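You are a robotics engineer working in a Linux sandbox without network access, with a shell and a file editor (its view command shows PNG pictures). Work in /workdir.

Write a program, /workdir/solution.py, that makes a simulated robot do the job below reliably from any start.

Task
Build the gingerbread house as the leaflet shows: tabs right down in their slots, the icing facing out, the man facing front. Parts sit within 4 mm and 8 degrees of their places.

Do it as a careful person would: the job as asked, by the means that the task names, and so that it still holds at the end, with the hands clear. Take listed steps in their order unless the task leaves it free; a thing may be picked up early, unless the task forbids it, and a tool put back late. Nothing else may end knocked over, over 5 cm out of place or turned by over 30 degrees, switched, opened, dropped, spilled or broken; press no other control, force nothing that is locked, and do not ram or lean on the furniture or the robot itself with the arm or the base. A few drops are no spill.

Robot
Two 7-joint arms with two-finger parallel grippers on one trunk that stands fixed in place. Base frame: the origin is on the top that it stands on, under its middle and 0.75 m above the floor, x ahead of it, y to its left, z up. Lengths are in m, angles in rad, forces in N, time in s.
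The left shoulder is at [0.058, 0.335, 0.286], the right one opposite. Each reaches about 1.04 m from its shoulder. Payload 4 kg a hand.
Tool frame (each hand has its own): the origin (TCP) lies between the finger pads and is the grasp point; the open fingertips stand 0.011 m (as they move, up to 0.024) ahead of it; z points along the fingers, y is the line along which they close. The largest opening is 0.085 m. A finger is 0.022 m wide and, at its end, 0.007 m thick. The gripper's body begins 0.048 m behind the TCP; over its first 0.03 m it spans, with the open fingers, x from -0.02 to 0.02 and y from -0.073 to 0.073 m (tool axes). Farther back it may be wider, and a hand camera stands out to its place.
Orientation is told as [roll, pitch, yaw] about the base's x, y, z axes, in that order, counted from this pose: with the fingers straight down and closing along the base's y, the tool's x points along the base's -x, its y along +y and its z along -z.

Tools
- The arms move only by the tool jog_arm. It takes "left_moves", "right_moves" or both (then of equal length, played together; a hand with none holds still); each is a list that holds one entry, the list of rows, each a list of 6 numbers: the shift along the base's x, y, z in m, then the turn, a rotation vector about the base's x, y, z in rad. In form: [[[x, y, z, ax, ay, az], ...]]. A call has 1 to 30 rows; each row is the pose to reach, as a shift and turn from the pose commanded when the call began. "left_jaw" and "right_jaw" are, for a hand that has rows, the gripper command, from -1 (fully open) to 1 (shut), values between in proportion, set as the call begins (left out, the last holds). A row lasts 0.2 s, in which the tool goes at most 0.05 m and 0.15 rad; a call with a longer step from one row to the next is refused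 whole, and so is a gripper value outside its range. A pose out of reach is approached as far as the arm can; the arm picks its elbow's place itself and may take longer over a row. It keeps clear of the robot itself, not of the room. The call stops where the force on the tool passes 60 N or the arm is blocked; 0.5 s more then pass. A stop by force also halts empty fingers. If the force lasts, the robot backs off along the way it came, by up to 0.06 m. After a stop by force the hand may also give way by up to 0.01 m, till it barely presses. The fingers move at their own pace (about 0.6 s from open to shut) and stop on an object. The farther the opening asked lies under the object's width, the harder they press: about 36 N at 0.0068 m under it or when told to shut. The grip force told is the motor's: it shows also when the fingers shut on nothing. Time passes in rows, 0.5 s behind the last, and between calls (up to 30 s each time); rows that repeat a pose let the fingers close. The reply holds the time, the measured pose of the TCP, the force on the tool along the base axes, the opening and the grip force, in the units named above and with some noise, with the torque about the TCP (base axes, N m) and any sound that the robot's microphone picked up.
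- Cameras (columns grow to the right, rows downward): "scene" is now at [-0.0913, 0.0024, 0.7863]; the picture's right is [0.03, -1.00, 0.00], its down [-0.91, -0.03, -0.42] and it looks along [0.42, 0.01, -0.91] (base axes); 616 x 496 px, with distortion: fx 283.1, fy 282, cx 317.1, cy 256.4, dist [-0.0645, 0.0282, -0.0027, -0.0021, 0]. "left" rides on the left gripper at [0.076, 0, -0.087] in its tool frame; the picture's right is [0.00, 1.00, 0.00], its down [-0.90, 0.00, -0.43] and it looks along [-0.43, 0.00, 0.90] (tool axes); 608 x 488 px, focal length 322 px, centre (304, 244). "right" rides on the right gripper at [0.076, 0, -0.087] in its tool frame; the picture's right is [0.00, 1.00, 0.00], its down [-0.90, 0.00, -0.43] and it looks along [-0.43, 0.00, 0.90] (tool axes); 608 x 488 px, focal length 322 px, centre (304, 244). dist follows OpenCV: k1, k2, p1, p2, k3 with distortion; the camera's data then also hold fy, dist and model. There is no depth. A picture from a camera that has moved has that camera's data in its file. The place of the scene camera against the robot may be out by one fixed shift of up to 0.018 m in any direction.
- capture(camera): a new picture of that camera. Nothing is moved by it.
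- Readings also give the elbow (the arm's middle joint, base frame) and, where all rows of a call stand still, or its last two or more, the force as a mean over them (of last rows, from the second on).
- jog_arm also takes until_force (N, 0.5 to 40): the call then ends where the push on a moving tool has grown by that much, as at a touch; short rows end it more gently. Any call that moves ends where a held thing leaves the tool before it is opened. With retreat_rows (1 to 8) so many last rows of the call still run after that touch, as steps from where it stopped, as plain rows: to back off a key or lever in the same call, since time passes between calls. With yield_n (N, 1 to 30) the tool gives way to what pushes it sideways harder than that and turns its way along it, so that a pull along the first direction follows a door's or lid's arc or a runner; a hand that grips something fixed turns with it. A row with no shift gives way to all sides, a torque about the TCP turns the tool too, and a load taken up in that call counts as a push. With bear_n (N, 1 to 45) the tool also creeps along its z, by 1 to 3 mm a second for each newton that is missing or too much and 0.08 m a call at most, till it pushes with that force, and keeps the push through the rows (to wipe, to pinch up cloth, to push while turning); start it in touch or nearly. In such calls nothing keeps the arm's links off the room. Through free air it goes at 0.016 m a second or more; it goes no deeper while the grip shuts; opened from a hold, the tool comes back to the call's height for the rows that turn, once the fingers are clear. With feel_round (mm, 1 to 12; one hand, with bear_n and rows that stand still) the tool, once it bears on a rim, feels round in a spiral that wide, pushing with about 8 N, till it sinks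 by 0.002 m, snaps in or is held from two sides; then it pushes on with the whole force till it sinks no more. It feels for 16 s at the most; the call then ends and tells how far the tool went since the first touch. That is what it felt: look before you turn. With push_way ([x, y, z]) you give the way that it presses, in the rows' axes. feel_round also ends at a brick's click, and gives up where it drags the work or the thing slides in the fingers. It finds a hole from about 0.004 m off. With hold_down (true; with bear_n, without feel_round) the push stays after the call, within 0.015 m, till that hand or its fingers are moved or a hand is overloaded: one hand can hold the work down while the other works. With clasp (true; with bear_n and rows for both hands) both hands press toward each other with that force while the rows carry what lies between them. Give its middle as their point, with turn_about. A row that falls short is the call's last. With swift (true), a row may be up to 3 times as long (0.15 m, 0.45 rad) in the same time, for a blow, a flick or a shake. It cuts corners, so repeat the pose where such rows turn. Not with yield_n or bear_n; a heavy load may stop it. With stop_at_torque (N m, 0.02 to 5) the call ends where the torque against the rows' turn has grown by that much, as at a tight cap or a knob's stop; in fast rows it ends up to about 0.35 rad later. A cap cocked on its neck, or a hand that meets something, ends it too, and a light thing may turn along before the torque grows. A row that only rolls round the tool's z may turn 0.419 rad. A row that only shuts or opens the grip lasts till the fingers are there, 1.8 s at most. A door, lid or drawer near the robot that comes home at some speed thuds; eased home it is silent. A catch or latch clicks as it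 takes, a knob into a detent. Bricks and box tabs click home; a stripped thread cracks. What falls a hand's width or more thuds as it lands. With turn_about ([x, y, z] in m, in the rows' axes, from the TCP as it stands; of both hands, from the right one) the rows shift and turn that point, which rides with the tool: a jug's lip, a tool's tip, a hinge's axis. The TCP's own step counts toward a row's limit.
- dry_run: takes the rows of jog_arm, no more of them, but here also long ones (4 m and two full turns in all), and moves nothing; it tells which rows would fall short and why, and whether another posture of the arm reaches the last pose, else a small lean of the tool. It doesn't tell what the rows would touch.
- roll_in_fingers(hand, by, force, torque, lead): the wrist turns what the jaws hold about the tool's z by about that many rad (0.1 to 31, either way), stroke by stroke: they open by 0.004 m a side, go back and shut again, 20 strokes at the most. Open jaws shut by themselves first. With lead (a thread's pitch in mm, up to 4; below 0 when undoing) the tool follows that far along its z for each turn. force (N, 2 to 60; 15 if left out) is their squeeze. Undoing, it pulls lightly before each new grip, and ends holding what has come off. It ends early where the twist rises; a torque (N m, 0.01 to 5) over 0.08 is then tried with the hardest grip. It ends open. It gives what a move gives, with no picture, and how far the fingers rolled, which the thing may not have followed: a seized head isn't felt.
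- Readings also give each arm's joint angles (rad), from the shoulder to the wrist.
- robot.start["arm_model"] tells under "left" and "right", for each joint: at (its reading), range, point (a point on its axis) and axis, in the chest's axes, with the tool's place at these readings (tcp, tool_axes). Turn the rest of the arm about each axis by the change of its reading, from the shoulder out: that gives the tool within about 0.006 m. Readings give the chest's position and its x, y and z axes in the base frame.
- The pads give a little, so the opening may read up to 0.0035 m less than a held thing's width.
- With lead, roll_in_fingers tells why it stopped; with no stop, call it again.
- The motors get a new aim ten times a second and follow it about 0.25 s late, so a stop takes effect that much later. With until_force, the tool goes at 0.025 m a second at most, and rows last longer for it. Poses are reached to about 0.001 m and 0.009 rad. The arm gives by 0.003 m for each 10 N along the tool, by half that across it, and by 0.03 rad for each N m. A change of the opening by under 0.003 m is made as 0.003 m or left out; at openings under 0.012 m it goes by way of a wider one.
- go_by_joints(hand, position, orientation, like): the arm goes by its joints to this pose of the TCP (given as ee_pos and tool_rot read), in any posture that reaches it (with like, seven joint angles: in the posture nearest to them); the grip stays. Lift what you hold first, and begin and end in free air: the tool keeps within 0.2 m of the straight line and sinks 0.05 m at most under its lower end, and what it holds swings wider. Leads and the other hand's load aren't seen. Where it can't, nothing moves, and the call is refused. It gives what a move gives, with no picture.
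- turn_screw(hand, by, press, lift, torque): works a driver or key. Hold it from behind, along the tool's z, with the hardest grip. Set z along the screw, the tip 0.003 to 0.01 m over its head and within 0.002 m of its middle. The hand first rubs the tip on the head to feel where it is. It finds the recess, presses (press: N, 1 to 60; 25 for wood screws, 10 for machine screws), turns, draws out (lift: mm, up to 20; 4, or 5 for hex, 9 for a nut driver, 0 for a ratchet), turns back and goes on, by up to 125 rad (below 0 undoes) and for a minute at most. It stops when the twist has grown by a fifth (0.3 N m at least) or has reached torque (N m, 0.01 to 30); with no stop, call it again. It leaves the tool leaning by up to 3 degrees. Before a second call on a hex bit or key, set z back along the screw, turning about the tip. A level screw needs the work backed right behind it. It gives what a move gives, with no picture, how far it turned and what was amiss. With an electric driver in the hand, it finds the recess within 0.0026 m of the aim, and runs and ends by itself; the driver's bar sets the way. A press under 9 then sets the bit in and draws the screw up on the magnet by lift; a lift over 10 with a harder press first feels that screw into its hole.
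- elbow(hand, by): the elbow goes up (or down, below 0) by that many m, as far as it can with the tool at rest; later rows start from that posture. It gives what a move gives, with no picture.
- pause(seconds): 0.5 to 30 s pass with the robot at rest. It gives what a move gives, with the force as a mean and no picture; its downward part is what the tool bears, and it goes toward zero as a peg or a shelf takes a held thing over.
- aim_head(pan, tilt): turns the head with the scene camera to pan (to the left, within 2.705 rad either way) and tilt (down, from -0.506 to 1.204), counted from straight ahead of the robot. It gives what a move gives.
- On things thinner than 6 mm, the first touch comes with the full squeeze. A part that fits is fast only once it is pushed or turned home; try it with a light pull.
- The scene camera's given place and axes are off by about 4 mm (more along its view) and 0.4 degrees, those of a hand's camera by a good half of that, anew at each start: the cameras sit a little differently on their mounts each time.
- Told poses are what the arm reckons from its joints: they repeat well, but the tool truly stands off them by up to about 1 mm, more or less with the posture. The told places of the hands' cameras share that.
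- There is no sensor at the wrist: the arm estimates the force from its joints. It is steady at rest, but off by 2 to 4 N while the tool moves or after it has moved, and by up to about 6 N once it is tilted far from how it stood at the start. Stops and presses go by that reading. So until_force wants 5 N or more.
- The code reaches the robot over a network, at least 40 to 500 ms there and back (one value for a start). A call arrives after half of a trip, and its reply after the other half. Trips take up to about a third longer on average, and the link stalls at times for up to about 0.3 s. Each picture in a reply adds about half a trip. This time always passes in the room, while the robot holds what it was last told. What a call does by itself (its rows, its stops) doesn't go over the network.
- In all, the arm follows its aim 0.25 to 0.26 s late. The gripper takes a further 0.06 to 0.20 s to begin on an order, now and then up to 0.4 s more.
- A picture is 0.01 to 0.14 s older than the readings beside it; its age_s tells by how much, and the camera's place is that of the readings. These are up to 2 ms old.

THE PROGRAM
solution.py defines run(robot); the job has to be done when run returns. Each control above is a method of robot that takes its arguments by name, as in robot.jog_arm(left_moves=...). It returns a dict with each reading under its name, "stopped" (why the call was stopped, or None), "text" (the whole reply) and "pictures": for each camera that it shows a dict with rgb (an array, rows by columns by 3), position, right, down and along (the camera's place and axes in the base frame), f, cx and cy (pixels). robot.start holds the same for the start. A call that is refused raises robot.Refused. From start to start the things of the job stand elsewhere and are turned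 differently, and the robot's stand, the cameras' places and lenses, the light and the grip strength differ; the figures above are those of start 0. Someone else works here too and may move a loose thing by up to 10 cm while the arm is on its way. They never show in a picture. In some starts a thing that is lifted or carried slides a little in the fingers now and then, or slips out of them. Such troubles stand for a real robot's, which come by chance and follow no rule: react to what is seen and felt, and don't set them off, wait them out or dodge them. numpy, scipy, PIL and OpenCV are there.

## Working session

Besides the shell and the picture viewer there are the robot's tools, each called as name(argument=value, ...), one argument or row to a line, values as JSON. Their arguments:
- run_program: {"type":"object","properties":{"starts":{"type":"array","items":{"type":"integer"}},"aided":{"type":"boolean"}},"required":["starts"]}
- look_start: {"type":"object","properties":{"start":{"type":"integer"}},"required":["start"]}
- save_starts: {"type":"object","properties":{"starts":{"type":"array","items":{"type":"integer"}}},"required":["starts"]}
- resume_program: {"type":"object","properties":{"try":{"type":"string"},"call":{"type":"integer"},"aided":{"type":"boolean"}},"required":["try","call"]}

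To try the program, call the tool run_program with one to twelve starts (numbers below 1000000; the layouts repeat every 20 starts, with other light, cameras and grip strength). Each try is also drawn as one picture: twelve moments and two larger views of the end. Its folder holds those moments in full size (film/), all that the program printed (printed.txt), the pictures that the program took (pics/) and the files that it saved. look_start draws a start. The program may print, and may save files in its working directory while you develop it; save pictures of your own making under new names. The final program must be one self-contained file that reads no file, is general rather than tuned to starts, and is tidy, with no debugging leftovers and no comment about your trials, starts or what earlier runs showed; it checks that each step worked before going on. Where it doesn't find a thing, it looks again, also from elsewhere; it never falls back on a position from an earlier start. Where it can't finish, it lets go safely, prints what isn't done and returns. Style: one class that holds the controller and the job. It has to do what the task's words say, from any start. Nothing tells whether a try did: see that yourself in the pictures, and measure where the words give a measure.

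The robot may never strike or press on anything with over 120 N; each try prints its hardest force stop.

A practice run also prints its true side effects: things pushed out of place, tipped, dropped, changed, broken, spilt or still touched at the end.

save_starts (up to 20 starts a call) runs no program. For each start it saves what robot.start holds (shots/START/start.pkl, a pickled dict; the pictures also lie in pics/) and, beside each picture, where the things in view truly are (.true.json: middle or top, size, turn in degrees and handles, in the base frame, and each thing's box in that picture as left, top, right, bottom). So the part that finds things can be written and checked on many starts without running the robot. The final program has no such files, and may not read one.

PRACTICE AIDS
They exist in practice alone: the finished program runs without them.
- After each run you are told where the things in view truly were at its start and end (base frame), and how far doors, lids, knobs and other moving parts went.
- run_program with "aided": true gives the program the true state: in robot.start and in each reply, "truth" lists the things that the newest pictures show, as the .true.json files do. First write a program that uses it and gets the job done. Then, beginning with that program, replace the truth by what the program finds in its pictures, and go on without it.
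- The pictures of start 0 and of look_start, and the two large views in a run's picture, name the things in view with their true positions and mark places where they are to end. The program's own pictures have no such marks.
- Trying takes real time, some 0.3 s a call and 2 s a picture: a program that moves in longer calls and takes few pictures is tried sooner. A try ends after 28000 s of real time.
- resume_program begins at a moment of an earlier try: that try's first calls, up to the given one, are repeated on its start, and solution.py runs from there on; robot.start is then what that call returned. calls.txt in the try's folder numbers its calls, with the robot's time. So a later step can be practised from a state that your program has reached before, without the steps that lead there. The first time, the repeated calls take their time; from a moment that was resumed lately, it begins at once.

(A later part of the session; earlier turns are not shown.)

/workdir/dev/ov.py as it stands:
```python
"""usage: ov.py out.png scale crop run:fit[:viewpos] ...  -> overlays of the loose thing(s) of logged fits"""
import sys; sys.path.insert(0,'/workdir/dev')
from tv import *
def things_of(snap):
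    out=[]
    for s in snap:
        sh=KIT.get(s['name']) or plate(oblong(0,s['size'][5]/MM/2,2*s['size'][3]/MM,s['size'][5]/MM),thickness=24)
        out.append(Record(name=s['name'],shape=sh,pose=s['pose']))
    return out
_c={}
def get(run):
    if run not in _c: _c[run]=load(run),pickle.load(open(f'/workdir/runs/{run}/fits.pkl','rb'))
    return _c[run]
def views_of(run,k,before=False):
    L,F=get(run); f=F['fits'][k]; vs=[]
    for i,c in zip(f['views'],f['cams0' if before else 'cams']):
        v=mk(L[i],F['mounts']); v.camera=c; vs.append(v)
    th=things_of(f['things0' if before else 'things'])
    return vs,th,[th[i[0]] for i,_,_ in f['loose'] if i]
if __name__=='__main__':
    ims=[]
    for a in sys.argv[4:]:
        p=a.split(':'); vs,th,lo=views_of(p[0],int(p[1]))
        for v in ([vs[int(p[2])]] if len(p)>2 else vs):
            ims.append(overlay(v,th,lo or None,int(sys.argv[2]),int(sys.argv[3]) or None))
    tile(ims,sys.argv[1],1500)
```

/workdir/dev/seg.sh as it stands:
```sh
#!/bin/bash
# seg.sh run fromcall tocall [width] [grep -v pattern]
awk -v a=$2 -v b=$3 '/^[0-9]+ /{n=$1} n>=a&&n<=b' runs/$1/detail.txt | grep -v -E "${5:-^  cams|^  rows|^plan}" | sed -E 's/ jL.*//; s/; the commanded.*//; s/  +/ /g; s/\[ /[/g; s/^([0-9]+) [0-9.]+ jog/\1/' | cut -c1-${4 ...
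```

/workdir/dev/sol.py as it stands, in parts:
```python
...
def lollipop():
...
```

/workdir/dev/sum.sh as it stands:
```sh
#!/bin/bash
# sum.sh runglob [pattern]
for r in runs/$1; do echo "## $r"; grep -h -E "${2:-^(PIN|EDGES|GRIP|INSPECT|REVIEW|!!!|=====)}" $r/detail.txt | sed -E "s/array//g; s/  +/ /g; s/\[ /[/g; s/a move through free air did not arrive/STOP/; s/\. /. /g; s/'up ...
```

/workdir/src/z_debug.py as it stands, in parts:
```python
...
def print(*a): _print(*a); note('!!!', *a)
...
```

run_program(
  starts=[128,129,130,131,132,133,134,135],
)

```text
start 128: the program ran to its end; ended at 553 s after 358 calls; force stops 0; side effects: none; picture: runs/019_start128/film.png
truly, at the start (base frame, m): door gable middle [0.263, -0.143, 0.076], turned 45.0 degrees; window gable middle [0.173, -0.053, 0.076], turned 45.0 degrees; gingerbread wall middle [0.581, 0.204, 0.043], turned 45.0 degrees; gingerbread wall middle [0.507, 0.278, 0.043], turned 45.0 degrees; gingerbread fir middle [0.315, -0.251, 0.054], turned 45.0 degrees; gingerbread fir middle [0.704, 0.152, 0.054], turned 45.0 degrees; gingerbread man middle [0.376, -0.192, 0.05], turned 45.0 degrees; gingerbread roof middle [0.121, -0.197, 0.05], turned 135.0 degrees; gingerbread roof middle [0.646, 0.328, 0.05], turned -45.0 degrees; candy stick middle [0.524, -0.057, 0.02], turned 45.0 degrees; lollipop middle [0.643, 0.092, 0.049], turned 45.0 degrees; lollipop middle [0.76, 0.209, 0.049], turned 45.0 degrees; gingerbread leaflet middle [0.23, 0.237, 0.133], turned 45.0 degrees; gingerbread ground middle [0.407, 0.053, 0.019], turned 45.0 degrees; gingerbread work board middle [0.435, 0.032, 0.013], turned 45.0 degrees
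truly, at the end (base frame, m): door gable middle [0.428, 0.032, 0.08], turned 45.0 degrees; window gable middle [0.356, 0.104, 0.08], turned -135.0 degrees; gingerbread wall middle [0.354, 0.031, 0.047], turned -45.0 degrees; gingerbread wall middle [0.429, 0.106, 0.047], turned 135.0 degrees; gingerbread fir middle [0.391, -0.06, 0.058], turned 45.0 degrees; gingerbread fir middle [0.52, 0.07, 0.058], turned 45.0 degrees; gingerbread man middle [0.437, -0.029, 0.054], turned 45.0 degrees; gingerbread roof middle [0.421, 0.098, 0.104], turned 135.0 degrees; gingerbread roof middle [0.362, 0.037, 0.104], turned -45.0 degrees; candy stick middle [0.391, 0.068, 0.14], turned -46.0 degrees; lollipop middle [0.459, 0.147, 0.052], turned 45.0 degrees; lollipop middle [0.312, 0.001, 0.052], turned 45.0 degrees; gingerbread ground middle [0.407, 0.053, 0.019], turned 45.0 degrees; gingerbread leaflet middle [0.23, 0.237, 0.133], turned 45.0 degrees; gingerbread work board middle [0.435, 0.032, 0.013], turned 45.0 degrees
truly, parts that move: coffee mill crank turns from 0 (shut) to 360 (open) degrees: -0 at the start, -0 to -0 on the way, -0 at the end; spinner lid turns from 0 (shut) to 100 (open) degrees: -0 at the start, -0 to -0 on the way, -0 at the end; spinner basket turns from 0 (shut) to 360 (open) degrees: -0 at the start, -0 to -0 on the way, -0 at the end
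candy stick: 7.5 mm and 0 degrees out of place
The house is built.
calls 358 t 553.2 site [407.06  53.03  25.56   0.1    0.    45.01]

start 129: the program ran to its end; ended at 381 s after 227 calls; force stops 0; side effects: none; picture: runs/019_start129/film.png
truly, at the start (base frame, m): door gable middle [0.263, -0.143, 0.076], turned 45.0 degrees; window gable middle [0.173, -0.053, 0.076], turned 45.0 degrees; gingerbread wall middle [0.581, 0.204, 0.043], turned 45.0 degrees; gingerbread wall middle [0.507, 0.278, 0.043], turned 45.0 degrees; gingerbread fir middle [0.315, -0.251, 0.054], turned 45.0 degrees; gingerbread fir middle [0.704, 0.152, 0.054], turned 45.0 degrees; gingerbread man middle [0.376, -0.192, 0.05], turned 45.0 degrees; gingerbread roof middle [0.121, -0.197, 0.05], turned 135.0 degrees; gingerbread roof middle [0.646, 0.328, 0.05], turned -45.0 degrees; candy stick middle [0.622, 0.02, 0.02], turned -130.0 degrees; lollipop middle [0.643, 0.092, 0.049], turned 45.0 degrees; lollipop middle [0.76, 0.209, 0.049], turned 45.0 degrees; gingerbread leaflet middle [0.23, 0.237, 0.133], turned 45.0 degrees; gingerbread ground middle [0.407, 0.053, 0.019], turned 45.0 degrees; gingerbread work board middle [0.435, 0.032, 0.013], turned 45.0 degrees
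truly, at the end (base frame, m): door gable middle [0.427, 0.032, 0.08], turned 45.0 degrees; window gable middle [0.356, 0.104, 0.08], turned -135.0 degrees; gingerbread wall middle [0.354, 0.031, 0.047], turned -45.0 degrees; gingerbread wall middle [0.429, 0.106, 0.047], turned 135.0 degrees; gingerbread fir middle [0.315, -0.251, 0.054], turned 45.0 degrees; gingerbread fir middle [0.704, 0.152, 0.054], turned 45.0 degrees; gingerbread man middle [0.376, -0.192, 0.05], turned 45.0 degrees; gingerbread roof middle [0.422, 0.098, 0.104], turned 135.0 degrees; gingerbread roof middle [0.362, 0.038, 0.104], turned -45.0 degrees; candy stick middle [0.391, 0.068, 0.14], turned 135.0 degrees; lollipop middle [0.554, 0.245, 0.021], turned 46.0 degrees; gingerbread ground middle [0.407, 0.053, 0.019], turned 45.0 degrees; gingerbread leaflet middle [0.23, 0.237, 0.133], turned 45.0 degrees; gingerbread work board middle [0.435, 0.032, 0.013], turned 45.0 degrees
truly, parts that move: coffee mill crank turns from 0 (shut) to 360 (open) degrees: -0 at the start, -0 to -0 on the way, -0 at the end; spinner lid turns from 0 (shut) to 100 (open) degrees: -0 at the start, -0 to -0 on the way, -0 at the end; spinner basket turns from 0 (shut) to 360 (open) degrees: -0 at the start, -0 to -0 on the way, -0 at the end
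lollipop: it is not in its place
lollipop: there is no room for the hand
lollipop: there is no room for the hand
lollipop: there is no room for the hand
lollipop: there is no room for the hand
lollipop: there is no room for the hand
lollipop: there is no room for the hand
Not done: lollipop, lollipop, man, fir, fir
calls 227 t 380.9 site [406.61  52.86  25.88   0.09   0.13  44.98]

start 130: the program ran to its end; ended at 500 s after 319 calls; force stops 0; side effects: none; picture: runs/019_start130/film.png
truly, at the start (base frame, m): door gable middle [0.263, -0.143, 0.076], turned 45.0 degrees; window gable middle [0.173, -0.053, 0.076], turned 45.0 degrees; gingerbread wall middle [0.581, 0.204, 0.043], turned 45.0 degrees; gingerbread wall middle [0.507, 0.278, 0.043], turned 45.0 degrees; gingerbread fir middle [0.315, -0.251, 0.054], turned 45.0 degrees; gingerbread fir middle [0.704, 0.152, 0.054], turned 45.0 degrees; gingerbread man middle [0.376, -0.192, 0.05], turned 45.0 degrees; gingerbread roof middle [0.121, -0.197, 0.05], turned 135.0 degrees; gingerbread roof middle [0.646, 0.328, 0.05], turned -45.0 degrees; candy stick middle [0.524, -0.057, 0.02], turned 45.0 degrees; lollipop middle [0.643, 0.092, 0.049], turned 45.0 degrees; lollipop middle [0.76, 0.209, 0.049], turned 45.0 degrees; gingerbread leaflet middle [0.227, 0.239, 0.133], turned 46.0 degrees; gingerbread ground middle [0.407, 0.053, 0.019], turned 45.0 degrees; gingerbread work board middle [0.435, 0.032, 0.013], turned 45.0 degrees
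truly, at the end (base frame, m): door gable middle [0.428, 0.032, 0.08], turned 45.0 degrees; window gable middle [0.356, 0.104, 0.08], turned -135.0 degrees; gingerbread wall middle [0.354, 0.031, 0.047], turned -45.0 degrees; gingerbread wall middle [0.429, 0.106, 0.047], turned 135.0 degrees; gingerbread fir middle [0.39, -0.06, 0.058], turned 45.0 degrees; gingerbread fir middle [0.52, 0.07, 0.058], turned 45.0 degrees; gingerbread man middle [0.438, -0.029, 0.054], turned 45.0 degrees; gingerbread roof middle [0.421, 0.098, 0.104], turned 135.0 degrees; gingerbread roof middle [0.362, 0.037, 0.104], turned -45.0 degrees; candy stick middle [0.391, 0.068, 0.14], turned -45.0 degrees; lollipop middle [0.459, 0.147, 0.052], turned 45.0 degrees; lollipop middle [0.313, 0.002, 0.052], turned 45.0 degrees; gingerbread ground middle [0.407, 0.053, 0.019], turned 45.0 degrees; gingerbread leaflet middle [0.227, 0.239, 0.133], turned 46.0 degrees; gingerbread work board middle [0.435, 0.032, 0.013], turned 45.0 degrees
truly, parts that move: coffee mill crank turns from 0 (shut) to 360 (open) degrees: -0 at the start, -0 to -0 on the way, -0 at the end; spinner lid turns from 0 (shut) to 100 (open) degrees: -0 at the start, -0 to -0 on the way, -0 at the end; spinner basket turns from 0 (shut) to 360 (open) degrees: -0 at the start, -0 to -0 on the way, -0 at the end
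The house is built.
calls 319 t 500.1 site [406.6   53.28  26.59   0.12   0.1   44.98]

start 131: the program ran to its end; ended at 547 s after 354 calls; force stops 0; side effects: none; picture: runs/019_start131/film.png
truly, at the start (base frame, m): door gable middle [0.263, -0.143, 0.076], turned 45.0 degrees; window gable middle [0.173, -0.053, 0.076], turned 45.0 degrees; gingerbread wall middle [0.581, 0.204, 0.043], turned 45.0 degrees; gingerbread wall middle [0.507, 0.278, 0.043], turned 45.0 degrees; gingerbread fir middle [0.315, -0.251, 0.054], turned 45.0 degrees; gingerbread fir middle [0.704, 0.152, 0.054], turned 45.0 degrees; gingerbread man middle [0.376, -0.192, 0.05], turned 45.0 degrees; gingerbread roof middle [0.121, -0.197, 0.05], turned 135.0 degrees; gingerbread roof middle [0.646, 0.328, 0.05], turned -45.0 degrees; candy stick middle [0.602, -0.018, 0.02], turned 36.0 degrees; lollipop middle [0.643, 0.092, 0.049], turned 45.0 degrees; lollipop middle [0.76, 0.209, 0.049], turned 45.0 degrees; gingerbread leaflet middle [0.216, 0.221, 0.133], turned 45.0 degrees; gingerbread ground middle [0.407, 0.053, 0.019], turned 45.0 degrees; gingerbread work board middle [0.435, 0.032, 0.013], turned 45.0 degrees; spinner lid middle [0.503, 0.649, 0.156], turned to -0.0 degrees (shut 0.0, open 100.0)
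truly, at the end (base frame, m): door gable middle [0.428, 0.032, 0.08], turned 45.0 degrees; window gable middle [0.356, 0.104, 0.08], turned -135.0 degrees; gingerbread wall middle [0.354, 0.032, 0.047], turned -45.0 degrees; gingerbread wall middle [0.429, 0.106, 0.047], turned 135.0 degrees; gingerbread fir middle [0.39, -0.06, 0.058], turned 45.0 degrees; gingerbread fir middle [0.52, 0.07, 0.058], turned 45.0 degrees; gingerbread man middle [0.438, -0.029, 0.054], turned 44.0 degrees; gingerbread roof middle [0.421, 0.099, 0.104], turned 135.0 degrees; gingerbread roof middle [0.362, 0.038, 0.104], turned -45.0 degrees; candy stick middle [0.392, 0.069, 0.14], turned -45.0 degrees; lollipop middle [0.457, 0.144, 0.052], turned 49.0 degrees; lollipop middle [0.31, 0.001, 0.052], turned 40.0 degrees; gingerbread ground middle [0.407, 0.053, 0.019], turned 45.0 degrees; gingerbread leaflet middle [0.216, 0.221, 0.133], turned 45.0 degrees; gingerbread work board middle [0.435, 0.032, 0.013], turned 45.0 degrees
truly, parts that move: spinner lid turns from 0 (shut) to 100 (open) degrees: -0 at the start, -0 to -0 on the way, -0 at the end; coffee mill crank turns from 0 (shut) to 360 (open) degrees: -0 at the start, -0 to -0 on the way, -0 at the end; spinner basket turns from 0 (shut) to 360 (open) degrees: -0 at the start, -0 to -0 on the way, -0 at the end
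candy stick: 5.5 mm and 0 degrees out of place
lollipop: it does not go into its place
The house is built.
calls 354 t 547.4 site [406.82  52.63  25.84   0.05  -0.    45.03]

start 132: the program ran to its end; ended at 650 s after 429 calls; force stops 0; side effects: none; picture: runs/019_start132/film.png
truly, at the start (base frame, m): door gable middle [0.263, -0.143, 0.076], turned 45.0 degrees; window gable middle [0.173, -0.053, 0.076], turned 45.0 degrees; gingerbread wall middle [0.581, 0.204, 0.043], turned 45.0 degrees; gingerbread wall middle [0.507, 0.278, 0.043], turned 45.0 degrees; gingerbread fir middle [0.315, -0.251, 0.054], turned 45.0 degrees; gingerbread fir middle [0.704, 0.152, 0.054], turned 45.0 degrees; gingerbread man middle [0.376, -0.192, 0.05], turned 45.0 degrees; gingerbread roof middle [0.121, -0.197, 0.05], turned 135.0 degrees; gingerbread roof middle [0.646, 0.328, 0.05], turned -45.0 degrees; candy stick middle [0.524, -0.057, 0.02], turned 45.0 degrees; lollipop middle [0.643, 0.092, 0.049], turned 45.0 degrees; lollipop middle [0.76, 0.209, 0.049], turned 45.0 degrees; gingerbread ground middle [0.407, 0.053, 0.019], turned 45.0 degrees; gingerbread leaflet middle [0.227, 0.232, 0.133], turned 45.0 degrees; gingerbread work board middle [0.435, 0.032, 0.013], turned 45.0 degrees; spinner lid middle [0.503, 0.649, 0.156], turned to -0.0 degrees (shut 0.0, open 100.0)
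truly, at the end (base frame, m): door gable middle [0.428, 0.032, 0.08], turned 45.0 degrees; window gable middle [0.356, 0.104, 0.08], turned -135.0 degrees; gingerbread wall middle [0.354, 0.031, 0.047], turned -45.0 degrees; gingerbread wall middle [0.429, 0.106, 0.047], turned 135.0 degrees; gingerbread fir middle [0.39, -0.06, 0.058], turned 45.0 degrees; gingerbread fir middle [0.52, 0.071, 0.058], turned 45.0 degrees; gingerbread man middle [0.437, -0.029, 0.054], turned 45.0 degrees; gingerbread roof middle [0.421, 0.098, 0.104], turned 135.0 degrees; gingerbread roof middle [0.362, 0.038, 0.104], turned -45.0 degrees; candy stick middle [0.39, 0.068, 0.14], turned -45.0 degrees; lollipop middle [0.458, 0.147, 0.052], turned 45.0 degrees; lollipop middle [0.312, 0.002, 0.052], turned 45.0 degrees; gingerbread ground middle [0.407, 0.053, 0.019], turned 45.0 degrees; gingerbread leaflet middle [0.227, 0.232, 0.133], turned 45.0 degrees; gingerbread work board middle [0.435, 0.032, 0.013], turned 45.0 degrees
truly, parts that move: spinner lid turns from 0 (shut) to 100 (open) degrees: -0 at the start, -0 to -0 on the way, -0 at the end; coffee mill crank turns from 0 (shut) to 360 (open) degrees: -0 at the start, -0 to -0 on the way, -0 at the end; spinner basket turns from 0 (shut) to 360 (open) degrees: -0 at the start, -0 to -0 on the way, -0 at the end
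The house is built.
calls 429 t 650.1 site [406.45  53.01  26.08   0.11  -0.    45.01]

start 133: the program ran to its end; ended at 1747 s after 889 calls; force stops 0; side effects: none; picture: runs/019_start133/film.png
truly, at the start (base frame, m): door gable middle [0.263, -0.143, 0.076], turned 45.0 degrees; window gable middle [0.173, -0.053, 0.076], turned 45.0 degrees; gingerbread wall middle [0.581, 0.204, 0.043], turned 45.0 degrees; gingerbread wall middle [0.507, 0.278, 0.043], turned 45.0 degrees; gingerbread fir middle [0.315, -0.251, 0.054], turned 45.0 degrees; gingerbread fir middle [0.704, 0.152, 0.054], turned 45.0 degrees; gingerbread man middle [0.376, -0.192, 0.05], turned 45.0 degrees; gingerbread roof middle [0.121, -0.197, 0.05], turned 135.0 degrees; gingerbread roof middle [0.646, 0.328, 0.05], turned -45.0 degrees; candy stick middle [0.606, 0.003, 0.02], turned 51.0 degrees; lollipop middle [0.645, 0.093, 0.049], turned 45.0 degrees; lollipop middle [0.761, 0.209, 0.049], turned 45.0 degrees; gingerbread ground middle [0.407, 0.053, 0.019], turned 45.0 degrees; gingerbread leaflet middle [0.23, 0.237, 0.133], turned 45.0 degrees; gingerbread work board middle [0.435, 0.032, 0.013], turned 45.0 degrees
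truly, at the end (base frame, m): door gable middle [0.428, 0.032, 0.08], turned 45.0 degrees; window gable middle [0.356, 0.104, 0.08], turned -135.0 degrees; gingerbread wall middle [0.354, 0.031, 0.047], turned -46.0 degrees; gingerbread wall middle [0.429, 0.106, 0.047], turned 135.0 degrees; gingerbread fir middle [0.315, -0.251, 0.054], turned 45.0 degrees; gingerbread fir middle [0.704, 0.152, 0.054], turned 45.0 degrees; gingerbread man middle [0.376, -0.192, 0.05], turned 45.0 degrees; gingerbread roof middle [0.422, 0.098, 0.104], turned 135.0 degrees; gingerbread roof middle [0.361, 0.038, 0.104], turned -45.0 degrees; candy stick middle [0.391, 0.069, 0.14], turned -45.0 degrees; lollipop middle [0.457, -0.139, 0.017], turned -76.0 degrees; gingerbread ground middle [0.407, 0.053, 0.019], turned 45.0 degrees; gingerbread leaflet middle [0.23, 0.237, 0.133], turned 45.0 degrees; gingerbread work board middle [0.435, 0.032, 0.013], turned 45.0 degrees
truly, parts that move: coffee mill crank turns from 0 (shut) to 360 (open) degrees: -0 at the start, -0 to -0 on the way, -0 at the end; spinner lid turns from 0 (shut) to 100 (open) degrees: -0 at the start, -0 to -0 on the way, -0 at the end; spinner basket turns from 0 (shut) to 360 (open) degrees: -0 at the start, -0 to -0 on the way, -0 at the end
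candy stick: a move through free air did not arrive
candy stick: it is not in the hand
lollipop: it does not go into its place
lollipop: it does not go into its place
lollipop: it is not in its place
lollipop: the fingers found no hold on its edges
lollipop: the fingers found no hold on its edges
lollipop: the fingers found no hold on its edges
lollipop: it does not stay where it was seen
Not done: lollipop, lollipop, man, fir, fir
calls 889 t 1747.1 site [405.98  52.84  27.54   0.    -0.02  44.91]

start 134: the program ran to its end; ended at 532 s after 320 calls; force stops 0; side effects: none; picture: runs/019_start134/film.png
truly, at the start (base frame, m): door gable middle [0.263, -0.143, 0.076], turned 45.0 degrees; window gable middle [0.173, -0.053, 0.076], turned 45.0 degrees; gingerbread wall middle [0.581, 0.204, 0.043], turned 45.0 degrees; gingerbread wall middle [0.507, 0.278, 0.043], turned 45.0 degrees; gingerbread fir middle [0.315, -0.251, 0.054], turned 45.0 degrees; gingerbread fir middle [0.704, 0.152, 0.054], turned 45.0 degrees; gingerbread man middle [0.376, -0.192, 0.05], turned 45.0 degrees; gingerbread roof middle [0.121, -0.197, 0.05], turned 135.0 degrees; gingerbread roof middle [0.646, 0.328, 0.05], turned -45.0 degrees; candy stick middle [0.601, -0.016, 0.02], turned -142.0 degrees; lollipop middle [0.643, 0.092, 0.049], turned 45.0 degrees; lollipop middle [0.76, 0.209, 0.049], turned 45.0 degrees; gingerbread ground middle [0.407, 0.053, 0.019], turned 45.0 degrees; gingerbread leaflet middle [0.3, 0.312, 0.133], turned 45.0 degrees; gingerbread work board middle [0.435, 0.032, 0.013], turned 45.0 degrees
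truly, at the end (base frame, m): door gable middle [0.428, 0.032, 0.08], turned 45.0 degrees; window gable middle [0.355, 0.104, 0.08], turned -135.0 degrees; gingerbread wall middle [0.354, 0.031, 0.047], turned -45.0 degrees; gingerbread wall middle [0.429, 0.106, 0.047], turned 135.0 degrees; gingerbread fir middle [0.39, -0.06, 0.058], turned 45.0 degrees; gingerbread fir middle [0.52, 0.07, 0.058], turned 45.0 degrees; gingerbread man middle [0.437, -0.029, 0.054], turned 44.0 degrees; gingerbread roof middle [0.422, 0.098, 0.104], turned 135.0 degrees; gingerbread roof middle [0.362, 0.038, 0.104], turned -45.0 degrees; candy stick middle [0.392, 0.069, 0.14], turned 135.0 degrees; lollipop middle [0.458, 0.147, 0.052], turned 45.0 degrees; lollipop middle [0.312, 0.001, 0.052], turned 45.0 degrees; gingerbread leaflet middle [0.3, 0.312, 0.133], turned 45.0 degrees; gingerbread ground middle [0.407, 0.053, 0.019], turned 45.0 degrees; gingerbread work board middle [0.435, 0.032, 0.013], turned 45.0 degrees
truly, parts that move: coffee mill crank turns from 0 (shut) to 360 (open) degrees: -0 at the start, -0 to -0 on the way, -0 at the end; spinner lid turns from 0 (shut) to 100 (open) degrees: -0 at the start, -0 to -0 on the way, -0 at the end; spinner basket turns from 0 (shut) to 360 (open) degrees: -0 at the start, -0 to -0 on the way, -0 at the end
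The house is built.
calls 320 t 532.1 site [406.31  53.14  26.24   0.11   0.09  44.96]

start 135: the program ran to its end; ended at 475 s after 309 calls; force stops 0; side effects: none; picture: runs/019_start135/film.png
truly, at the start (base frame, m): door gable middle [0.298, -0.107, 0.076], turned 45.0 degrees; window gable middle [0.209, -0.018, 0.076], turned 45.0 degrees; gingerbread wall middle [0.616, 0.239, 0.043], turned 45.0 degrees; gingerbread wall middle [0.542, 0.314, 0.043], turned 45.0 degrees; gingerbread fir middle [0.35, -0.216, 0.054], turned 45.0 degrees; gingerbread fir middle [0.739, 0.187, 0.054], turned 45.0 degrees; gingerbread man middle [0.411, -0.157, 0.05], turned 45.0 degrees; gingerbread roof middle [0.157, -0.162, 0.05], turned 135.0 degrees; gingerbread roof middle [0.681, 0.363, 0.05], turned -45.0 degrees; candy stick middle [0.559, -0.022, 0.02], turned 45.0 degrees; lollipop middle [0.679, 0.127, 0.049], turned 45.0 degrees; lollipop middle [0.796, 0.244, 0.049], turned 45.0 degrees; gingerbread ground middle [0.442, 0.088, 0.019], turned 45.0 degrees; gingerbread work board middle [0.47, 0.067, 0.013], turned 45.0 degrees; gingerbread leaflet middle [0.265, 0.272, 0.133], turned 45.0 degrees
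truly, at the end (base frame, m): door gable middle [0.463, 0.067, 0.08], turned 45.0 degrees; window gable middle [0.391, 0.139, 0.08], turned -135.0 degrees; gingerbread wall middle [0.389, 0.067, 0.047], turned -45.0 degrees; gingerbread wall middle [0.464, 0.141, 0.047], turned 135.0 degrees; gingerbread fir middle [0.425, -0.025, 0.058], turned 45.0 degrees; gingerbread fir middle [0.555, 0.106, 0.058], turned 45.0 degrees; gingerbread man middle [0.472, 0.007, 0.054], turned 44.0 degrees; gingerbread roof middle [0.456, 0.134, 0.104], turned 135.0 degrees; gingerbread roof middle [0.397, 0.073, 0.104], turned -45.0 degrees; candy stick middle [0.427, 0.104, 0.14], turned -45.0 degrees; lollipop middle [0.494, 0.183, 0.052], turned 45.0 degrees; lollipop middle [0.348, 0.037, 0.052], turned 45.0 degrees; gingerbread ground middle [0.442, 0.088, 0.019], turned 45.0 degrees; gingerbread leaflet middle [0.265, 0.272, 0.133], turned 45.0 degrees; gingerbread work board middle [0.47, 0.067, 0.013], turned 45.0 degrees
truly, parts that move: coffee mill crank turns from 0 (shut) to 360 (open) degrees: -0 at the start, -0 to -0 on the way, -0 at the end; spinner lid turns from 0 (shut) to 100 (open) degrees: -0 at the start, -0 to -0 on the way, -0 at the end; spinner basket turns from 0 (shut) to 360 (open) degrees: -0 at the start, -0 to -0 on the way, -0 at the end
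The house is built.
calls 309 t 474.9 site [440.99  88.82  27.13   0.08   0.02  45.05]
```

```bash
cd /workdir
dev/sum.sh "019_start129" '^(PIN|EDGES|GRIP|INSPECT|SEATED|REVIEW|!!!|=====)' 170 | tail -22; dev/sum.sh "019_start133" '^(PIN|EDGES|GRIP|INSPECT|SEATED|REVIEW|!!!|=====)' 170 | sed -n '20,200p' | cut -c1-140 | head -70
```

```text
SEATED roof [-0.09 -0.6 0.11 0.85 0.01 -0.04]
INSPECT roof 1.1 0.5 m 0.73/395
===== roof call 145
GRIP roof left 6.9/4.7
SEATED roof [-0.15 -0.42 0.59 7.26 0.13 -0.14]
INSPECT roof 1.4 0.2 m 0.72/555
===== candy stick call 165
GRIP candy stick left 16.1/6.3
SEATED candy stick [-0. -0.22 0.61 -0.2 0.38 0.09]
INSPECT candy stick 1.3 1.1 m 0.36/180
===== lollipop call 184
GRIP lollipop left 9.7/3.8
SEATED lollipop [0.16 -0.82 0.44 -0.23 0.28 0.05]
!!! lollipop: it is not in its place
PIN 0 lollipop m 0.45/290 (([217., 32., -0.]), ([0.4 , -0.04, -0.92])) TRUE? [] 0.7
!!! lollipop: there is no room for the hand
!!! lollipop: there is no room for the hand
!!! lollipop: there is no room for the hand
!!! lollipop: there is no room for the hand
!!! lollipop: there is no room for the hand
!!! lollipop: there is no room for the hand
!!! Not done: lollipop, lollipop, man, fir, fir
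SEATED roof [-0.1 -0.17 0.01 0.99 0.02 0.08]
INSPECT roof 1.3 0.5 m 0.70/347
===== roof call 133
GRIP roof left 6.0/33.6
SEATED roof [-0.3 -0.22 0.25 7.89 0.13 -0.1 ]
INSPECT roof 0.6 0.2 m 0.72/565
===== candy stick call 153
GRIP candy stick left 15.6/5.7
!!! candy stick: STOP
!!! candy stick: it is not in the hand
PIN 0 candy stick m 0.22/394 (([1., 24., 112.]), ([-0.03, -0. , 1. ])) TRUE? [] 0.3
GRIP candy stick left 16.0/7.7
SEATED candy stick [-0.55 -0.32 0.32 -0.2 0.05 0.16]
INSPECT candy stick 0.5 0.2 m 0.39/193
===== lollipop call 201
GRIP lollipop left 9.6/4.7
!!! lollipop: it does not go into its place
!!! lollipop: it does not go into its place
SEATED lollipop [0.67 -0.81 0.37 -0.15 0.15 0.2 ]
!!! lollipop: it is not in its place
PIN 1 lollipop m 0.48/343 (([184., 16., -9.]), ([0.12, -0.99, -0. ])) TRUE? [] 0.6
EDGES lollipop right [0. 0. 59.8] offers True gap 2.8 cost 2.2
GRIP lollipop right 27.6/2.3 27.2/0.1 26.4/0.0 25.6/1.2 25.6/2.8
PIN 2 lollipop m 0.48/13 False TRUE? [] 0.1
PIN 3 lollipop m 0.45/123 (([-120., -160., -8.]), ([0.12, 0.99, -0. ])) TRUE? [] 0.6
EDGES lollipop right [0. 0. 59.8] offers True gap 3.3 cost 1.6
GRIP lollipop right 26.4/0.1 26.0/0.1 25.6/2.0 25.6/1.3 25.6/2.0
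PIN 4 lollipop m 0.30/8 False TRUE? [] 0.1
PIN 5 lollipop m 0.42/111 (([-120., -160., -8.]), ([0.12, 0.99, -0.01])) TRUE? [] 0.5
EDGES lollipop right [0. 0. 59.8] offers True gap 3.6 cost 2.0
GRIP lollipop right 27.2/0.0 26.0/0.1 25.6/1.2 25.6/2.8
PIN 6 lollipop m 0.05/2 False TRUE? [] 0.1
PIN 7 lollipop m 0.46/125 (([-120., -160., -9.]), ([0.17, 0.98, -0.03])) TRUE? [] 0.6
EDGES lollipop right [0. 0. 59.8] offers True gap 0.7 cost 2.3
GRIP lollipop right 26.4/0.1 25.6/0.9 24.8/0.4 24.0/0.3 22.8/0.1 22.0/0.0
!!! lollipop: the fingers found no hold on its edges
PIN 8 lollipop m 0.37/95 (([-119., -165., -7.]), ([-0.08, -1. , 0.03])) TRUE? [] 0.6
EDGES lollipop right [0. 0. 59.8] offers True gap 5.4 cost 1.3
GRIP lollipop right 26.8/0.1 26.0/0.3 25.6/1.5 25.6/0.7 25.2/2.0
PIN 9 lollipop m 0.43/10 False TRUE? [] 0.1
PIN 10 lollipop m 0.44/120 (([-120., -160., -8.]), ([-0.02, -1. , -0. ])) TRUE? [] 0.6
EDGES lollipop right [0. 0. 59.8] offers True gap 6.3 cost 1.1
GRIP lollipop right 26.8/0.0 25.6/0.0 25.2/1.2 25.2/2.6
PIN 11 lollipop m 0.43/10 False TRUE? [] 0.1
PIN 12 lollipop m 0.46/127 (([-119., -161., -8.]), ([0.19, 0.98, -0.01])) TRUE? [] 0.5
EDGES lollipop right [0. 0. 59.8] offers True gap 1.6 cost 2.5
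GRIP lollipop right 26.8/0.0 26.0/0.2 25.2/0.5 24.4/1.6 23.6/0.0 22.4/0.2
!!! lollipop: the fingers found no hold on its edges
PIN 13 lollipop m 0.38/102 (([-120., -164., -7.]), ([-0.04, 1. , 0. ])) TRUE? [] 0.5
EDGES lollipop right [0. 0. 59.8] offers True gap 6.4 cost 1.7
GRIP lollipop right 26.4/0.0 25.6/0.4 25.2/1.9 25.2/1.0 25.2/2.6
PIN 14 lollipop m 0.02/1 False TRUE? [] 0.1
PIN 15 lollipop m 0.46/126 (([-117., -162., -7.]), ([0.18, 0.98, -0. ])) TRUE? [] 0.6
EDGES lollipop right [0. 0. 59.8] offers True gap 2.4 cost 2.3
GRIP lollipop right 26.8/0.0 25.6/0.3 24.8/1.0 24.0/1.0 23.2/1.0 22.4/0.4
!!! lollipop: the fingers found no hold on its edges
PIN 16 lollipop m 0.45/119 (([-118., -164., -9.]), ([0.15, 0.99, -0.02])) TRUE? [] 0.6
EDGES lollipop right [0. 0. 59.8] offers True gap 1.2 cost 2.4
GRIP lollipop right 26.4/0.1 26.0/0.7 25.6/2.4
PIN 17 lollipop m 0.20/8 False TRUE? [] 0.1
PIN 18 lollipop m 0.42/117 (([-120., -160., -8.]), ([0.12, 0.99, 0.01])) TRUE? [] 0.5
EDGES lollipop right [0. 0. 59.8] offers True gap 3.3 cost 2.2
GRIP lollipop right 26.8/0.1 26.0/0.6 25.6/1.8 25.6/1.8 25.6/2.6
PIN 19 lollipop m 0.07/3 False TRUE? [] 0.1
PIN 20 lollipop m 0.45/123 (([-120., -160., -8.]), ([0.17, 0.99, -0.02])) TRUE? [] 0.5
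EDGES lollipop right [0. 0. 59.8] offers True gap 1.7 cost 2.5
GRIP lollipop right 27.2/0.0 26.4/0.0 25.6/1.1 25.6/2.4
PIN 21 lollipop m 0.36/9 False TRUE? [] 0.1
PIN 22 lollipop m 0.41/114 (([-120., -159., -9.]), ([0.09, 1. , -0.03])) TRUE? [] 0.6
EDGES lollipop right [0. 0. 59.8] offers True gap 2.8 cost 1.4
```

```bash
cd /workdir && dev/seg.sh 019_start129 184 206 150; echo; dev/seg.sh 019_start133 201 290 150 '^  cams|^  rows|^plan' | grep -v "^ fit.*ground" | awk '/fit/{c++; if (c%4!=1) next} !/fit/{c=0} {print}' | head -70
```

```text
185 12 r [-260.3 -500. 250.6] F [0.5, 0.2, 0.6] w 0.0851 0.0 
186 16 l [193.7 -139.7 119.2] F [-1.2, -0.8, 1.0] w 0.0205 0.0 
 fit 117 [70] lollipop m 0.73/45 moved [1.61 -0.22 -0.02 0.01 0.1 0.38] at [195.68 -139.82 -12.17 -0.16 -0. -1.19]
 fit 118 [70] lollipop m 0.73/45 moved [1.61 -0.21 -0.02 0.01 0.1 0.41] at [195.67 -139.81 -12.17 -0.16 -0. -1.17]
188 8 lU [195.8 -140. 63.8] F [-0.7, -0.6, 2.2] w 0.0205 0.0 
189 2 l [195.9 -140. 64.1] F [-0.7, -0.8, 2.4] w 0.0097 3.8 
GRIP lollipop left 9.7/3.8
190 3 l [195.4 -139.7 84.3] F [-1.2, -1.1, -0.9] w 0.0097 3.4 
191 13 l [103.2 30.4 84.3] F [-1.7, -0.9, 0.0] w 0.0097 3.2 
 fit 120 [71, 72] lollipop m 0.66/48 moved [2.21 0.2 0.16 0.08 -2.1 0. ] off [2.67 0.33 18.08 0.22 -2.27 -0.14]
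 fit 121 [71, 72] lollipop m 0.64/46 moved [2.29 0.2 0.08 0.08 -2.3 0.01] off [2.75 0.34 18. 0.23 -2.47 -0.14]
 fit 122 [71, 72] lollipop m 0.37/29 moved [-0.68 0.2 0.06 0.09 0.76 0.01] off [-0.35 0.34 16.37 0.25 6.59 -0.12]
 fit 123 [71, 72] lollipop m 0.41/31 moved [-0.69 0.2 0.16 0.09 0.41 0.01] off [-0.35 0.34 16.47 0.25 6.24 -0.12]
194 6 lU [104.3 29.4 73.1] F [-0.6, -1.5, -0.4] w 0.0097 3.0 stopped in row 6 (left hand): the force on the tool changed by as much as was asked; the 
197 3 l [104.4 29.6 95.8] F [-0.5, -1.9, -1.4] w 0.0097 3.1 
198 9 l [103.4 30.7 84.3] F [0.0, -1.3, 1.1] w 0.0097 2.9 
 fit 125 [75, 76] lollipop m 0.34/24 moved [-0.81 -0.34 0.4 -0.14 1.12 0. ] off [-1.34 -0.25 18.34 -0.32 1.04 -0.04]
 fit 126 [75, 76] lollipop m 0.30/22 moved [-0.83 -0.34 0.37 -0.15 1.14 0. ] off [-1.36 -0.26 18.32 -0.32 1.06 -0.04]
 fit 127 [75, 76] lollipop m 0.27/19 moved [-0.22 -0.38 0.33 -0.18 -0.68 -0.03] off [-4.72 -0.27 23.7 -0.35 13.24 -0.09]
 fit 128 [75, 76] lollipop m 0.30/21 moved [-0.21 -0.38 0.37 -0.18 -0.69 -0.03] off [-4.7 -0.27 23.73 -0.35 13.23 -0.09]
201 6 lU [104.1 30.3 67.6] F [-1.5, -1.4, 4.9] w 0.0097 3.7 
 fit 130 [77, 78] lollipop m 0.33/20 moved [-0.27 -0.06 0.01 -0.03 0.1 0. ] off [0.53 -0.32 1.84 -0.22 0.17 0.07]
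204 2 l [103.7 29.6 66.2] F [-2.2, -1.1, 5.1] w 0.0097 3.1 
SEATED lollipop [0.16 -0.82 0.44 -0.23 0.28 0.05]
205 6 l [103.7 30.4 64.5] F [-1.1, -1.9, 1.7] w 0.0124 0.1 
206 1 l [103.8 30.5 64.5] F [-1.0, -1.9, 1.7] w 0.0237 0.1 

202 12 r [-260.4 -500.6 250. ] F [0.0, 0.3, -0.4] w 0.0852 0.0 
203 16 l [196.2 -140.4 119.1] F [0.9, -0.1, 0.3] w 0.0212 0.0 
 fit 130 [84] lollipop m 0.48/29 moved [2.23 -1.36 -0.01 0.04 0.15 0.86] at [198.13 -141.55 -12.21 -0.1 0.28 -0.64]
205 8 lU [198.4 -141.3 64. ] F [0.1, -1.9, -1.3] w 0.0212 0.1 
206 2 l [198.5 -141.3 64.3] F [0.1, -1.4, -0.9] w 0.0096 4.7 
GRIP lollipop left 9.6/4.7
207 3 l [198.9 -141.6 84.7] F [1.2, -0.8, 0.5] w 0.0096 5.2 
208 13 l [102.6 30.4 84.4] F [0.4, -2.0, -0.3] w 0.0096 5.2 
 fit 133 [85, 86] lollipop m 0.46/32 moved [-0.68 0.19 0.13 0.1 0.78 -0.01] off [-1.01 0.51 18.26 -0.01 0.77 -0.33]
211 7 lU [103.7 28.8 76.5] F [2.0, -1.1, -0.8] w 0.0096 4.6 stopped in row 5 (left hand): the force on the tool changed by as much as was asked; the c
 fit 138 [87, 88] lollipop m 0.45/30 moved [-0.87 -0.2 0.58 -0.08 -0.01 0. ] off [-0.14 -0.89 10.98 -0.08 0.08 0.18]
214 3 l [102.5 29.7 99. ] F [0.7, -0.8, -0.6] w 0.0096 4.2 
215 9 l [103.1 31. 84.1] F [0.8, -0.1, -0.7] w 0.0096 4.9 
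 fit 140 [89, 90] lollipop m 0.54/36 moved [0.72 0. 0.65 0. -0.42 -0.01] off [0.16 0.94 19.29 -0.2 -0.45 -0.41]
218 7 lU [103.5 29.4 75. ] F [1.3, -0.7, 1.7] w 0.0096 4.9 stopped in row 5 (left hand): the force on the tool changed by as much as was asked; the c
 fit 145 [91, 92] lollipop m 0.46/31 moved [-0.22 0.01 0.15 0. 0.11 0. ] off [-0.13 -0.06 10.29 0.21 0.06 0.12]
221 3 l [103.3 29.9 97. ] F [2.1, -0.1, -0.2] w 0.0096 4.9 
222 9 l [103.3 31.4 82.5] F [1.3, -0.3, 0.4] w 0.0096 4.8 
 fit 147 [93, 94] lollipop m 0.61/41 moved [-0.13 -0.01 0.7 0. 0.5 0. ] off [-0.43 0.89 18.84 -0.1 0.5 -0.41]
225 6 lU [102.8 30. 73. ] F [0.7, 0.0, -1.3] w 0.0096 4.7 stopped in row 5 (left hand): the force on the tool changed by as much as was asked; the c
228 3 l [102.5 29.7 95.6] F [0.9, -0.9, 0.4] w 0.0096 5.0 
229 9 l [103. 30.7 82.1] F [1.0, -0.9, -0.2] w 0.0096 5.4 
 fit 152 [97, 98] lollipop m 0.36/23 moved [-0.62 -0.26 0.34 -0.11 0.71 0. ] off [-0.46 0.26 18.63 -0.09 0.75 -0. ]
232 8 lU [104.2 30.2 69.6] F [0.7, -0.9, -1.1] w 0.0096 5.0 stopped in row 7 (left hand): the force on the tool changed by as much as was asked; the c
 fit 157 [99, 100] lollipop m 0.42/28 moved [-0.89 0.09 0.48 0.04 0.02 0. ] off [-0.88 0.02 8.49 -0.04 0.16 -0. ]
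235 3 l [103.7 30.2 92.2] F [1.9, -0.4, -0.9] w 0.0096 5.3 
!!! lollipop: it does not go into its place
236 9 l [104.1 31.4 79.3] F [0.9, -0.2, 0.5] w 0.0096 4.2 
 fit 159 [101, 102] lollipop m 0.45/29 moved [0.15 0.07 0.8 0.05 0.25 -0. ] off [0.12 1. 18.98 -0.11 0.17 -0. ]
239 8 lU [102.9 29.9 65.6] F [1.3, 0.4, -0.2] w 0.0096 4.6 stopped in row 7 (left hand): the force on the tool changed by as much as was asked; the c
 fit 164 [103, 104] lollipop m 0.37/23 moved [-0.69 -0.12 0.42 -0.04 -0.07 0.01] off [-1.21 -0.01 7.78 0.25 0.1 -0.09]
242 3 l [102.6 30.2 88.6] F [1.6, 0.7, -0.8] w 0.0096 4.5 
243 9 l [104.3 30.7 76.8] F [1.4, -1.6, -0.4] w 0.0096 4.4 
 fit 166 [105, 106] lollipop m 0.60/35 moved [0.12 0.02 2.68 0.01 1.12 -0.01] off [0.82 0.48 21.51 -0.03 0.92 -0.01]
246 7 lU [102.3 29.9 63.5] F [0.2, -0.4, -1.3] w 0.0096 3.8 stopped in row 6 (left hand): the force on the tool changed by as much as was asked; the c
 fit 171 [107, 108] lollipop m 0.43/25 moved [-0.47 -0.09 0.34 -0.04 -0.11 -0. ] off [-0.85 -0.25 8.7 -0.07 0.12 -0.01]
249 3 l [101.6 30.9 86.1] F [0.1, -0.5, -0.8] w 0.0096 4.6 
250 9 l [103. 30.6 73.9] F [1.4, 0.4, 0.2] w 0.0096 4.5 
 fit 173 [109, 110] lollipop m 0.41/24 moved [0.01 0.02 0.7 -0. 0.28 -0. ] off [0.13 0.4 19.48 -0.07 0. 0.09]
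253 6 lU [103.6 29.5 58.4] F [1.0, -0.7, 0.2] w 0.0096 3.6 stopped in row 6 (left hand): the force on the tool changed by as much as was asked; the c
256 3 l [103.8 29.1 80.8] F [2.1, 0.9, -1.6] w 0.0096 3.7 
257 9 l [102.6 30.5 73.2] F [2.4, 0.5, 0.0] w 0.0096 3.8 
 fit 178 [113, 114] lollipop m 0.38/23 moved [-0.76 -0.01 0.97 -0.01 -0.27 -0. ] off [-1.3 0.33 19.79 -0.08 -0.1 0.1 ]
260 7 lU [104.4 29.5 56.8] F [0.3, -0.6, 0.0] w 0.0096 4.0 stopped in row 7 (left hand): the force on the tool changed by as much as was asked; the c
 fit 183 [115, 116] lollipop m 0.35/18 moved [-0.63 0.08 0.03 0.03 0.22 -0. ] off [0.12 -0.54 3.73 0.04 0.01 0.09]
263 3 l [104. 29.4 79.8] F [0.1, -0.9, -0.7] w 0.0096 3.8 
!!! lollipop: it does not go into its place
264 9 l [104.5 30.5 71.4] F [1.5, -1.1, -0.3] w 0.0096 3.6 
 fit 185 [117, 118] lollipop m 0.38/22 moved [0.14 -0.02 0.31 -0.01 0.01 -0. ] off [0.16 0.41 18.46 -0.07 0.02 0.11]
267 6 lU [105. 29.8 55.2] F [1.4, -0.5, 4.7] w 0.0092 3.7 
 fit 190 [119, 120] lollipop m 0.22/11 moved [-0.46 -0.05 0.1 -0.02 0.08 0. ] off [0.2 -0.31 2.26 -0.2 0.16 0.2 ]
270 2 l [105.4 29.5 53.6] F [1.3, -0.3, 4.3] w 0.0092 3.8 
SEATED lollipop [0.67 -0.81 0.37 -0.15 0.15 0.2 ]
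271 6 l [105.2 29.8 53.6] F [0.8, -0.4, -0.3] w 0.0132 0.2 
272 1 l [105.2 29.8 53.6] F [0.8, -0.5, -0.3] w 0.024 0.0 
273 5 l [100.9 30.2 111.8] F [1.7, 0.2, 0.3] w 0.024 0.0 
 fit 192 [121, 122] lollipop m 0.00/0 moved [-0. 0. 0. -0. -0. -0.] off [-0. 0. 0. -0. -0. -0.]
 fit 196 [121, 122] lollipop m 0.00/0 moved [0.01 -0. -0. -0.02 -0.08 0.01] off [0.01 -0.43 0.02 -5.52 -0.08 0.01]
 fit 200 [121, 122] lollipop m 0.00/0 moved [0. 0. 0. -0. 0. -0.] off [0. 0.43 0.02 5.5 -0. -0. ]
!!! lollipop: it is not in its place
276 13 r [-259.1 -499.5 249.9] F [-0.3, 1.2, -1.3] w 0.0852 0.1 
277 16 l [-70.8 49.8 198.9] F [2.3, 0.0, -0.7] w 0.0852 0.0 
279 10 l [110.2 39.3 199. ] F [0.2, -1.5, 1.5] w 0.0852 0.1 
281 9 l [269.5 -59.7 169.3] F [2.3, -0.3, -0.8] w 0.0852 0.1 
283 11 l [99.6 -10.1 200.2] F [1.5, -0.7, -0.9] w 0.0852 0.0 
286 14 l [-0.1 39.7 240.1] F [1.8, -0.8, -0.8] w 0.0852 0.0 
289 14 l [-100.2 19.9 219.9] F [1.2, -0.9, 0.4] w 0.0852 0.0 
 fit 201 9 lollipop m 0.48/343 moved [-1.61 -1.65 -1.4 -2.44 2.22 1.69] at [189.12 -43.64 -8.39 -89.75 -9.14 -1.7 ]
PIN 1 lollipop m 0.48/343 (array([184., 16., -9.]), 'up', array([0.12, -0.99, -0. ])) TRUE? [] 0.6
EDGES lollipop right [0. 0. 59.8] offers True gap 2.8 cost 2.2
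```

```bash
cd /workdir && python3 dev/ov.py /tmp/a.png 3 160 019_start129:120:1 019_start129:125:1 019_start129:130:1 019_start133:133:1 019_start133:138:1 019_start133:190:1
```

```text
(no output)
```

View /tmp/a.png

```text
read_image /tmp/a.png failed: ret.returncode=1, ret.stderr=b'convert: the picture is 990x6207 pixels; each side may be at most 4096\n'
```

```bash
cd /workdir && cat dev/tv.py | head -40; python3 dev/ov.py /tmp/a.png 4 12 019_start129:120:1 019_start129:125:1 019_start129:130:1 019_start133:133:1 019_start133:138:1 019_start133:190:1; python3 -c "
from PIL import Image; print(Image.open('/tmp/a.png').size)"
```

```text
import sys,pickle,time; sys.path.insert(0,'/workdir/src')
from a_vision import *
np.set_printoptions(precision=2,suppress=True,linewidth=200)
KIT=kit()
G0=turned(Z,45)@pose((0.325,-0.25,0))
FLAT=turned(X,-90)
def load(run): return pickle.load(open(f'/workdir/runs/{run}/log.pkl','rb'))
def toolof(st,h):
    T=np.eye(4);T[:3,:3]=Rotation.from_euler('xyz',st[h+'_tool_rot']).as_matrix();T[:3,3]=st[h+'_ee_pos'];return T@DOWN
def mk(l,mounts=None):
    st=l['state'];H=('left','right');h=l['cam'] if l['cam']!='scene' else None
    v=make_view(l['pic'],h,{k:toolof(st,k) for k in H},{k:st[k+'_gripper_width'] for k in H},mounts[h] if mounts and h else np.eye(4))
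    v.rgb=l['pic']['rgb']; return v
def thing(name,p): return Record(name=name,shape=KIT[name],pose=p)
def ground(): return thing('ground',G0@pose((0,0,.0184))@FLAT)
def at(u,v,z=.0124,yaw=0): return G0@pose((u,v,z))@turned(Z,yaw)
def nominal(): return [thing(n,at(u,v,.0124,y)) for n,u,v,y in [('door gable',-.24,-.035,0),('window gable',-.24,.09,0),('wall',.23,-.015,0),('wall',.23,.09,0),('fir',-.28,-.15,0),('fir',.28,-.14,0),('man',-.195,-.15,0),('roof',-.38,.025,90),('roof',.365,.025,-90),('lollipop',.195,-.14,0),('lollipop',.36,-.14,0)]]
def six(T): return np.r_[T[:3,3]*1000,rotvec(T)/DEG]
def overlay(v,things,show=None,sc=2,crop=None):
    im=cv2.resize(v.rgb[:,:,::-1],None,fx=sc,fy=sc,interpolation=cv2.INTER_CUBIC)
    m=cv2.resize((~v.clear).astype(np.uint8),None,fx=sc,fy=sc,interpolation=cv2.INTER_NEAREST)>0
    im[m]=(im[m]*0.7+np.array([70,0,0])).astype(np.uint8); pts=[]
    for t in show or things:
        if t.pose is None: continue
        e=visible_edges(v,t,things)
        if not len(e): continue
        f,tr,P,n=measure_edges(v,inverse(v.camera)@t.pose,e,2)
        uv=project(v.lens,P); pts.append(uv)
        for p,a,b in zip(uv,f,tr):
            c=(0,255,0) if b>.15 and abs(a)<.5 else (0,255,255) if b>.15 and abs(a)<1 else (255,0,255) if b>.15 else (255,255,0)
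            cv2.circle(im,tuple(np.round(((p+.5)*sc-.5)*16).astype(int)),16 if sc<4 else 22,c,-1,cv2.LINE_AA,4)
    if crop and pts:
        p=np.vstack(pts);lo=np.maximum(p.min(0)-crop,0)*sc;hi=(p.max(0)+crop)*sc
        im=im[int(lo[1]):int(hi[1]),int(lo[0]):int(hi[0])]
    return im[::-1,::-1].copy()
def tile(ims,out,W=1900):
    rows=[[]];w=0
    for i in ims:
        if w+i.shape[1]>W and rows[-1]: rows.append([]);w=0
        rows[-1].append(i);w+=i.shape[1]
(769, 215)
```

```bash
cd /workdir && python3 dev/ov.py /tmp/a.png 7 20 019_start129:120:1 019_start129:125:1 019_start129:130:1 019_start133:133:1 019_start133:138:1 019_start133:190:1; python3 dev/ov.py /tmp/b.png 3 25 019_start129:120:0 019_start129:130:0 019_start133:133:0 019_start133:190:0
```

```text
(no output)
```

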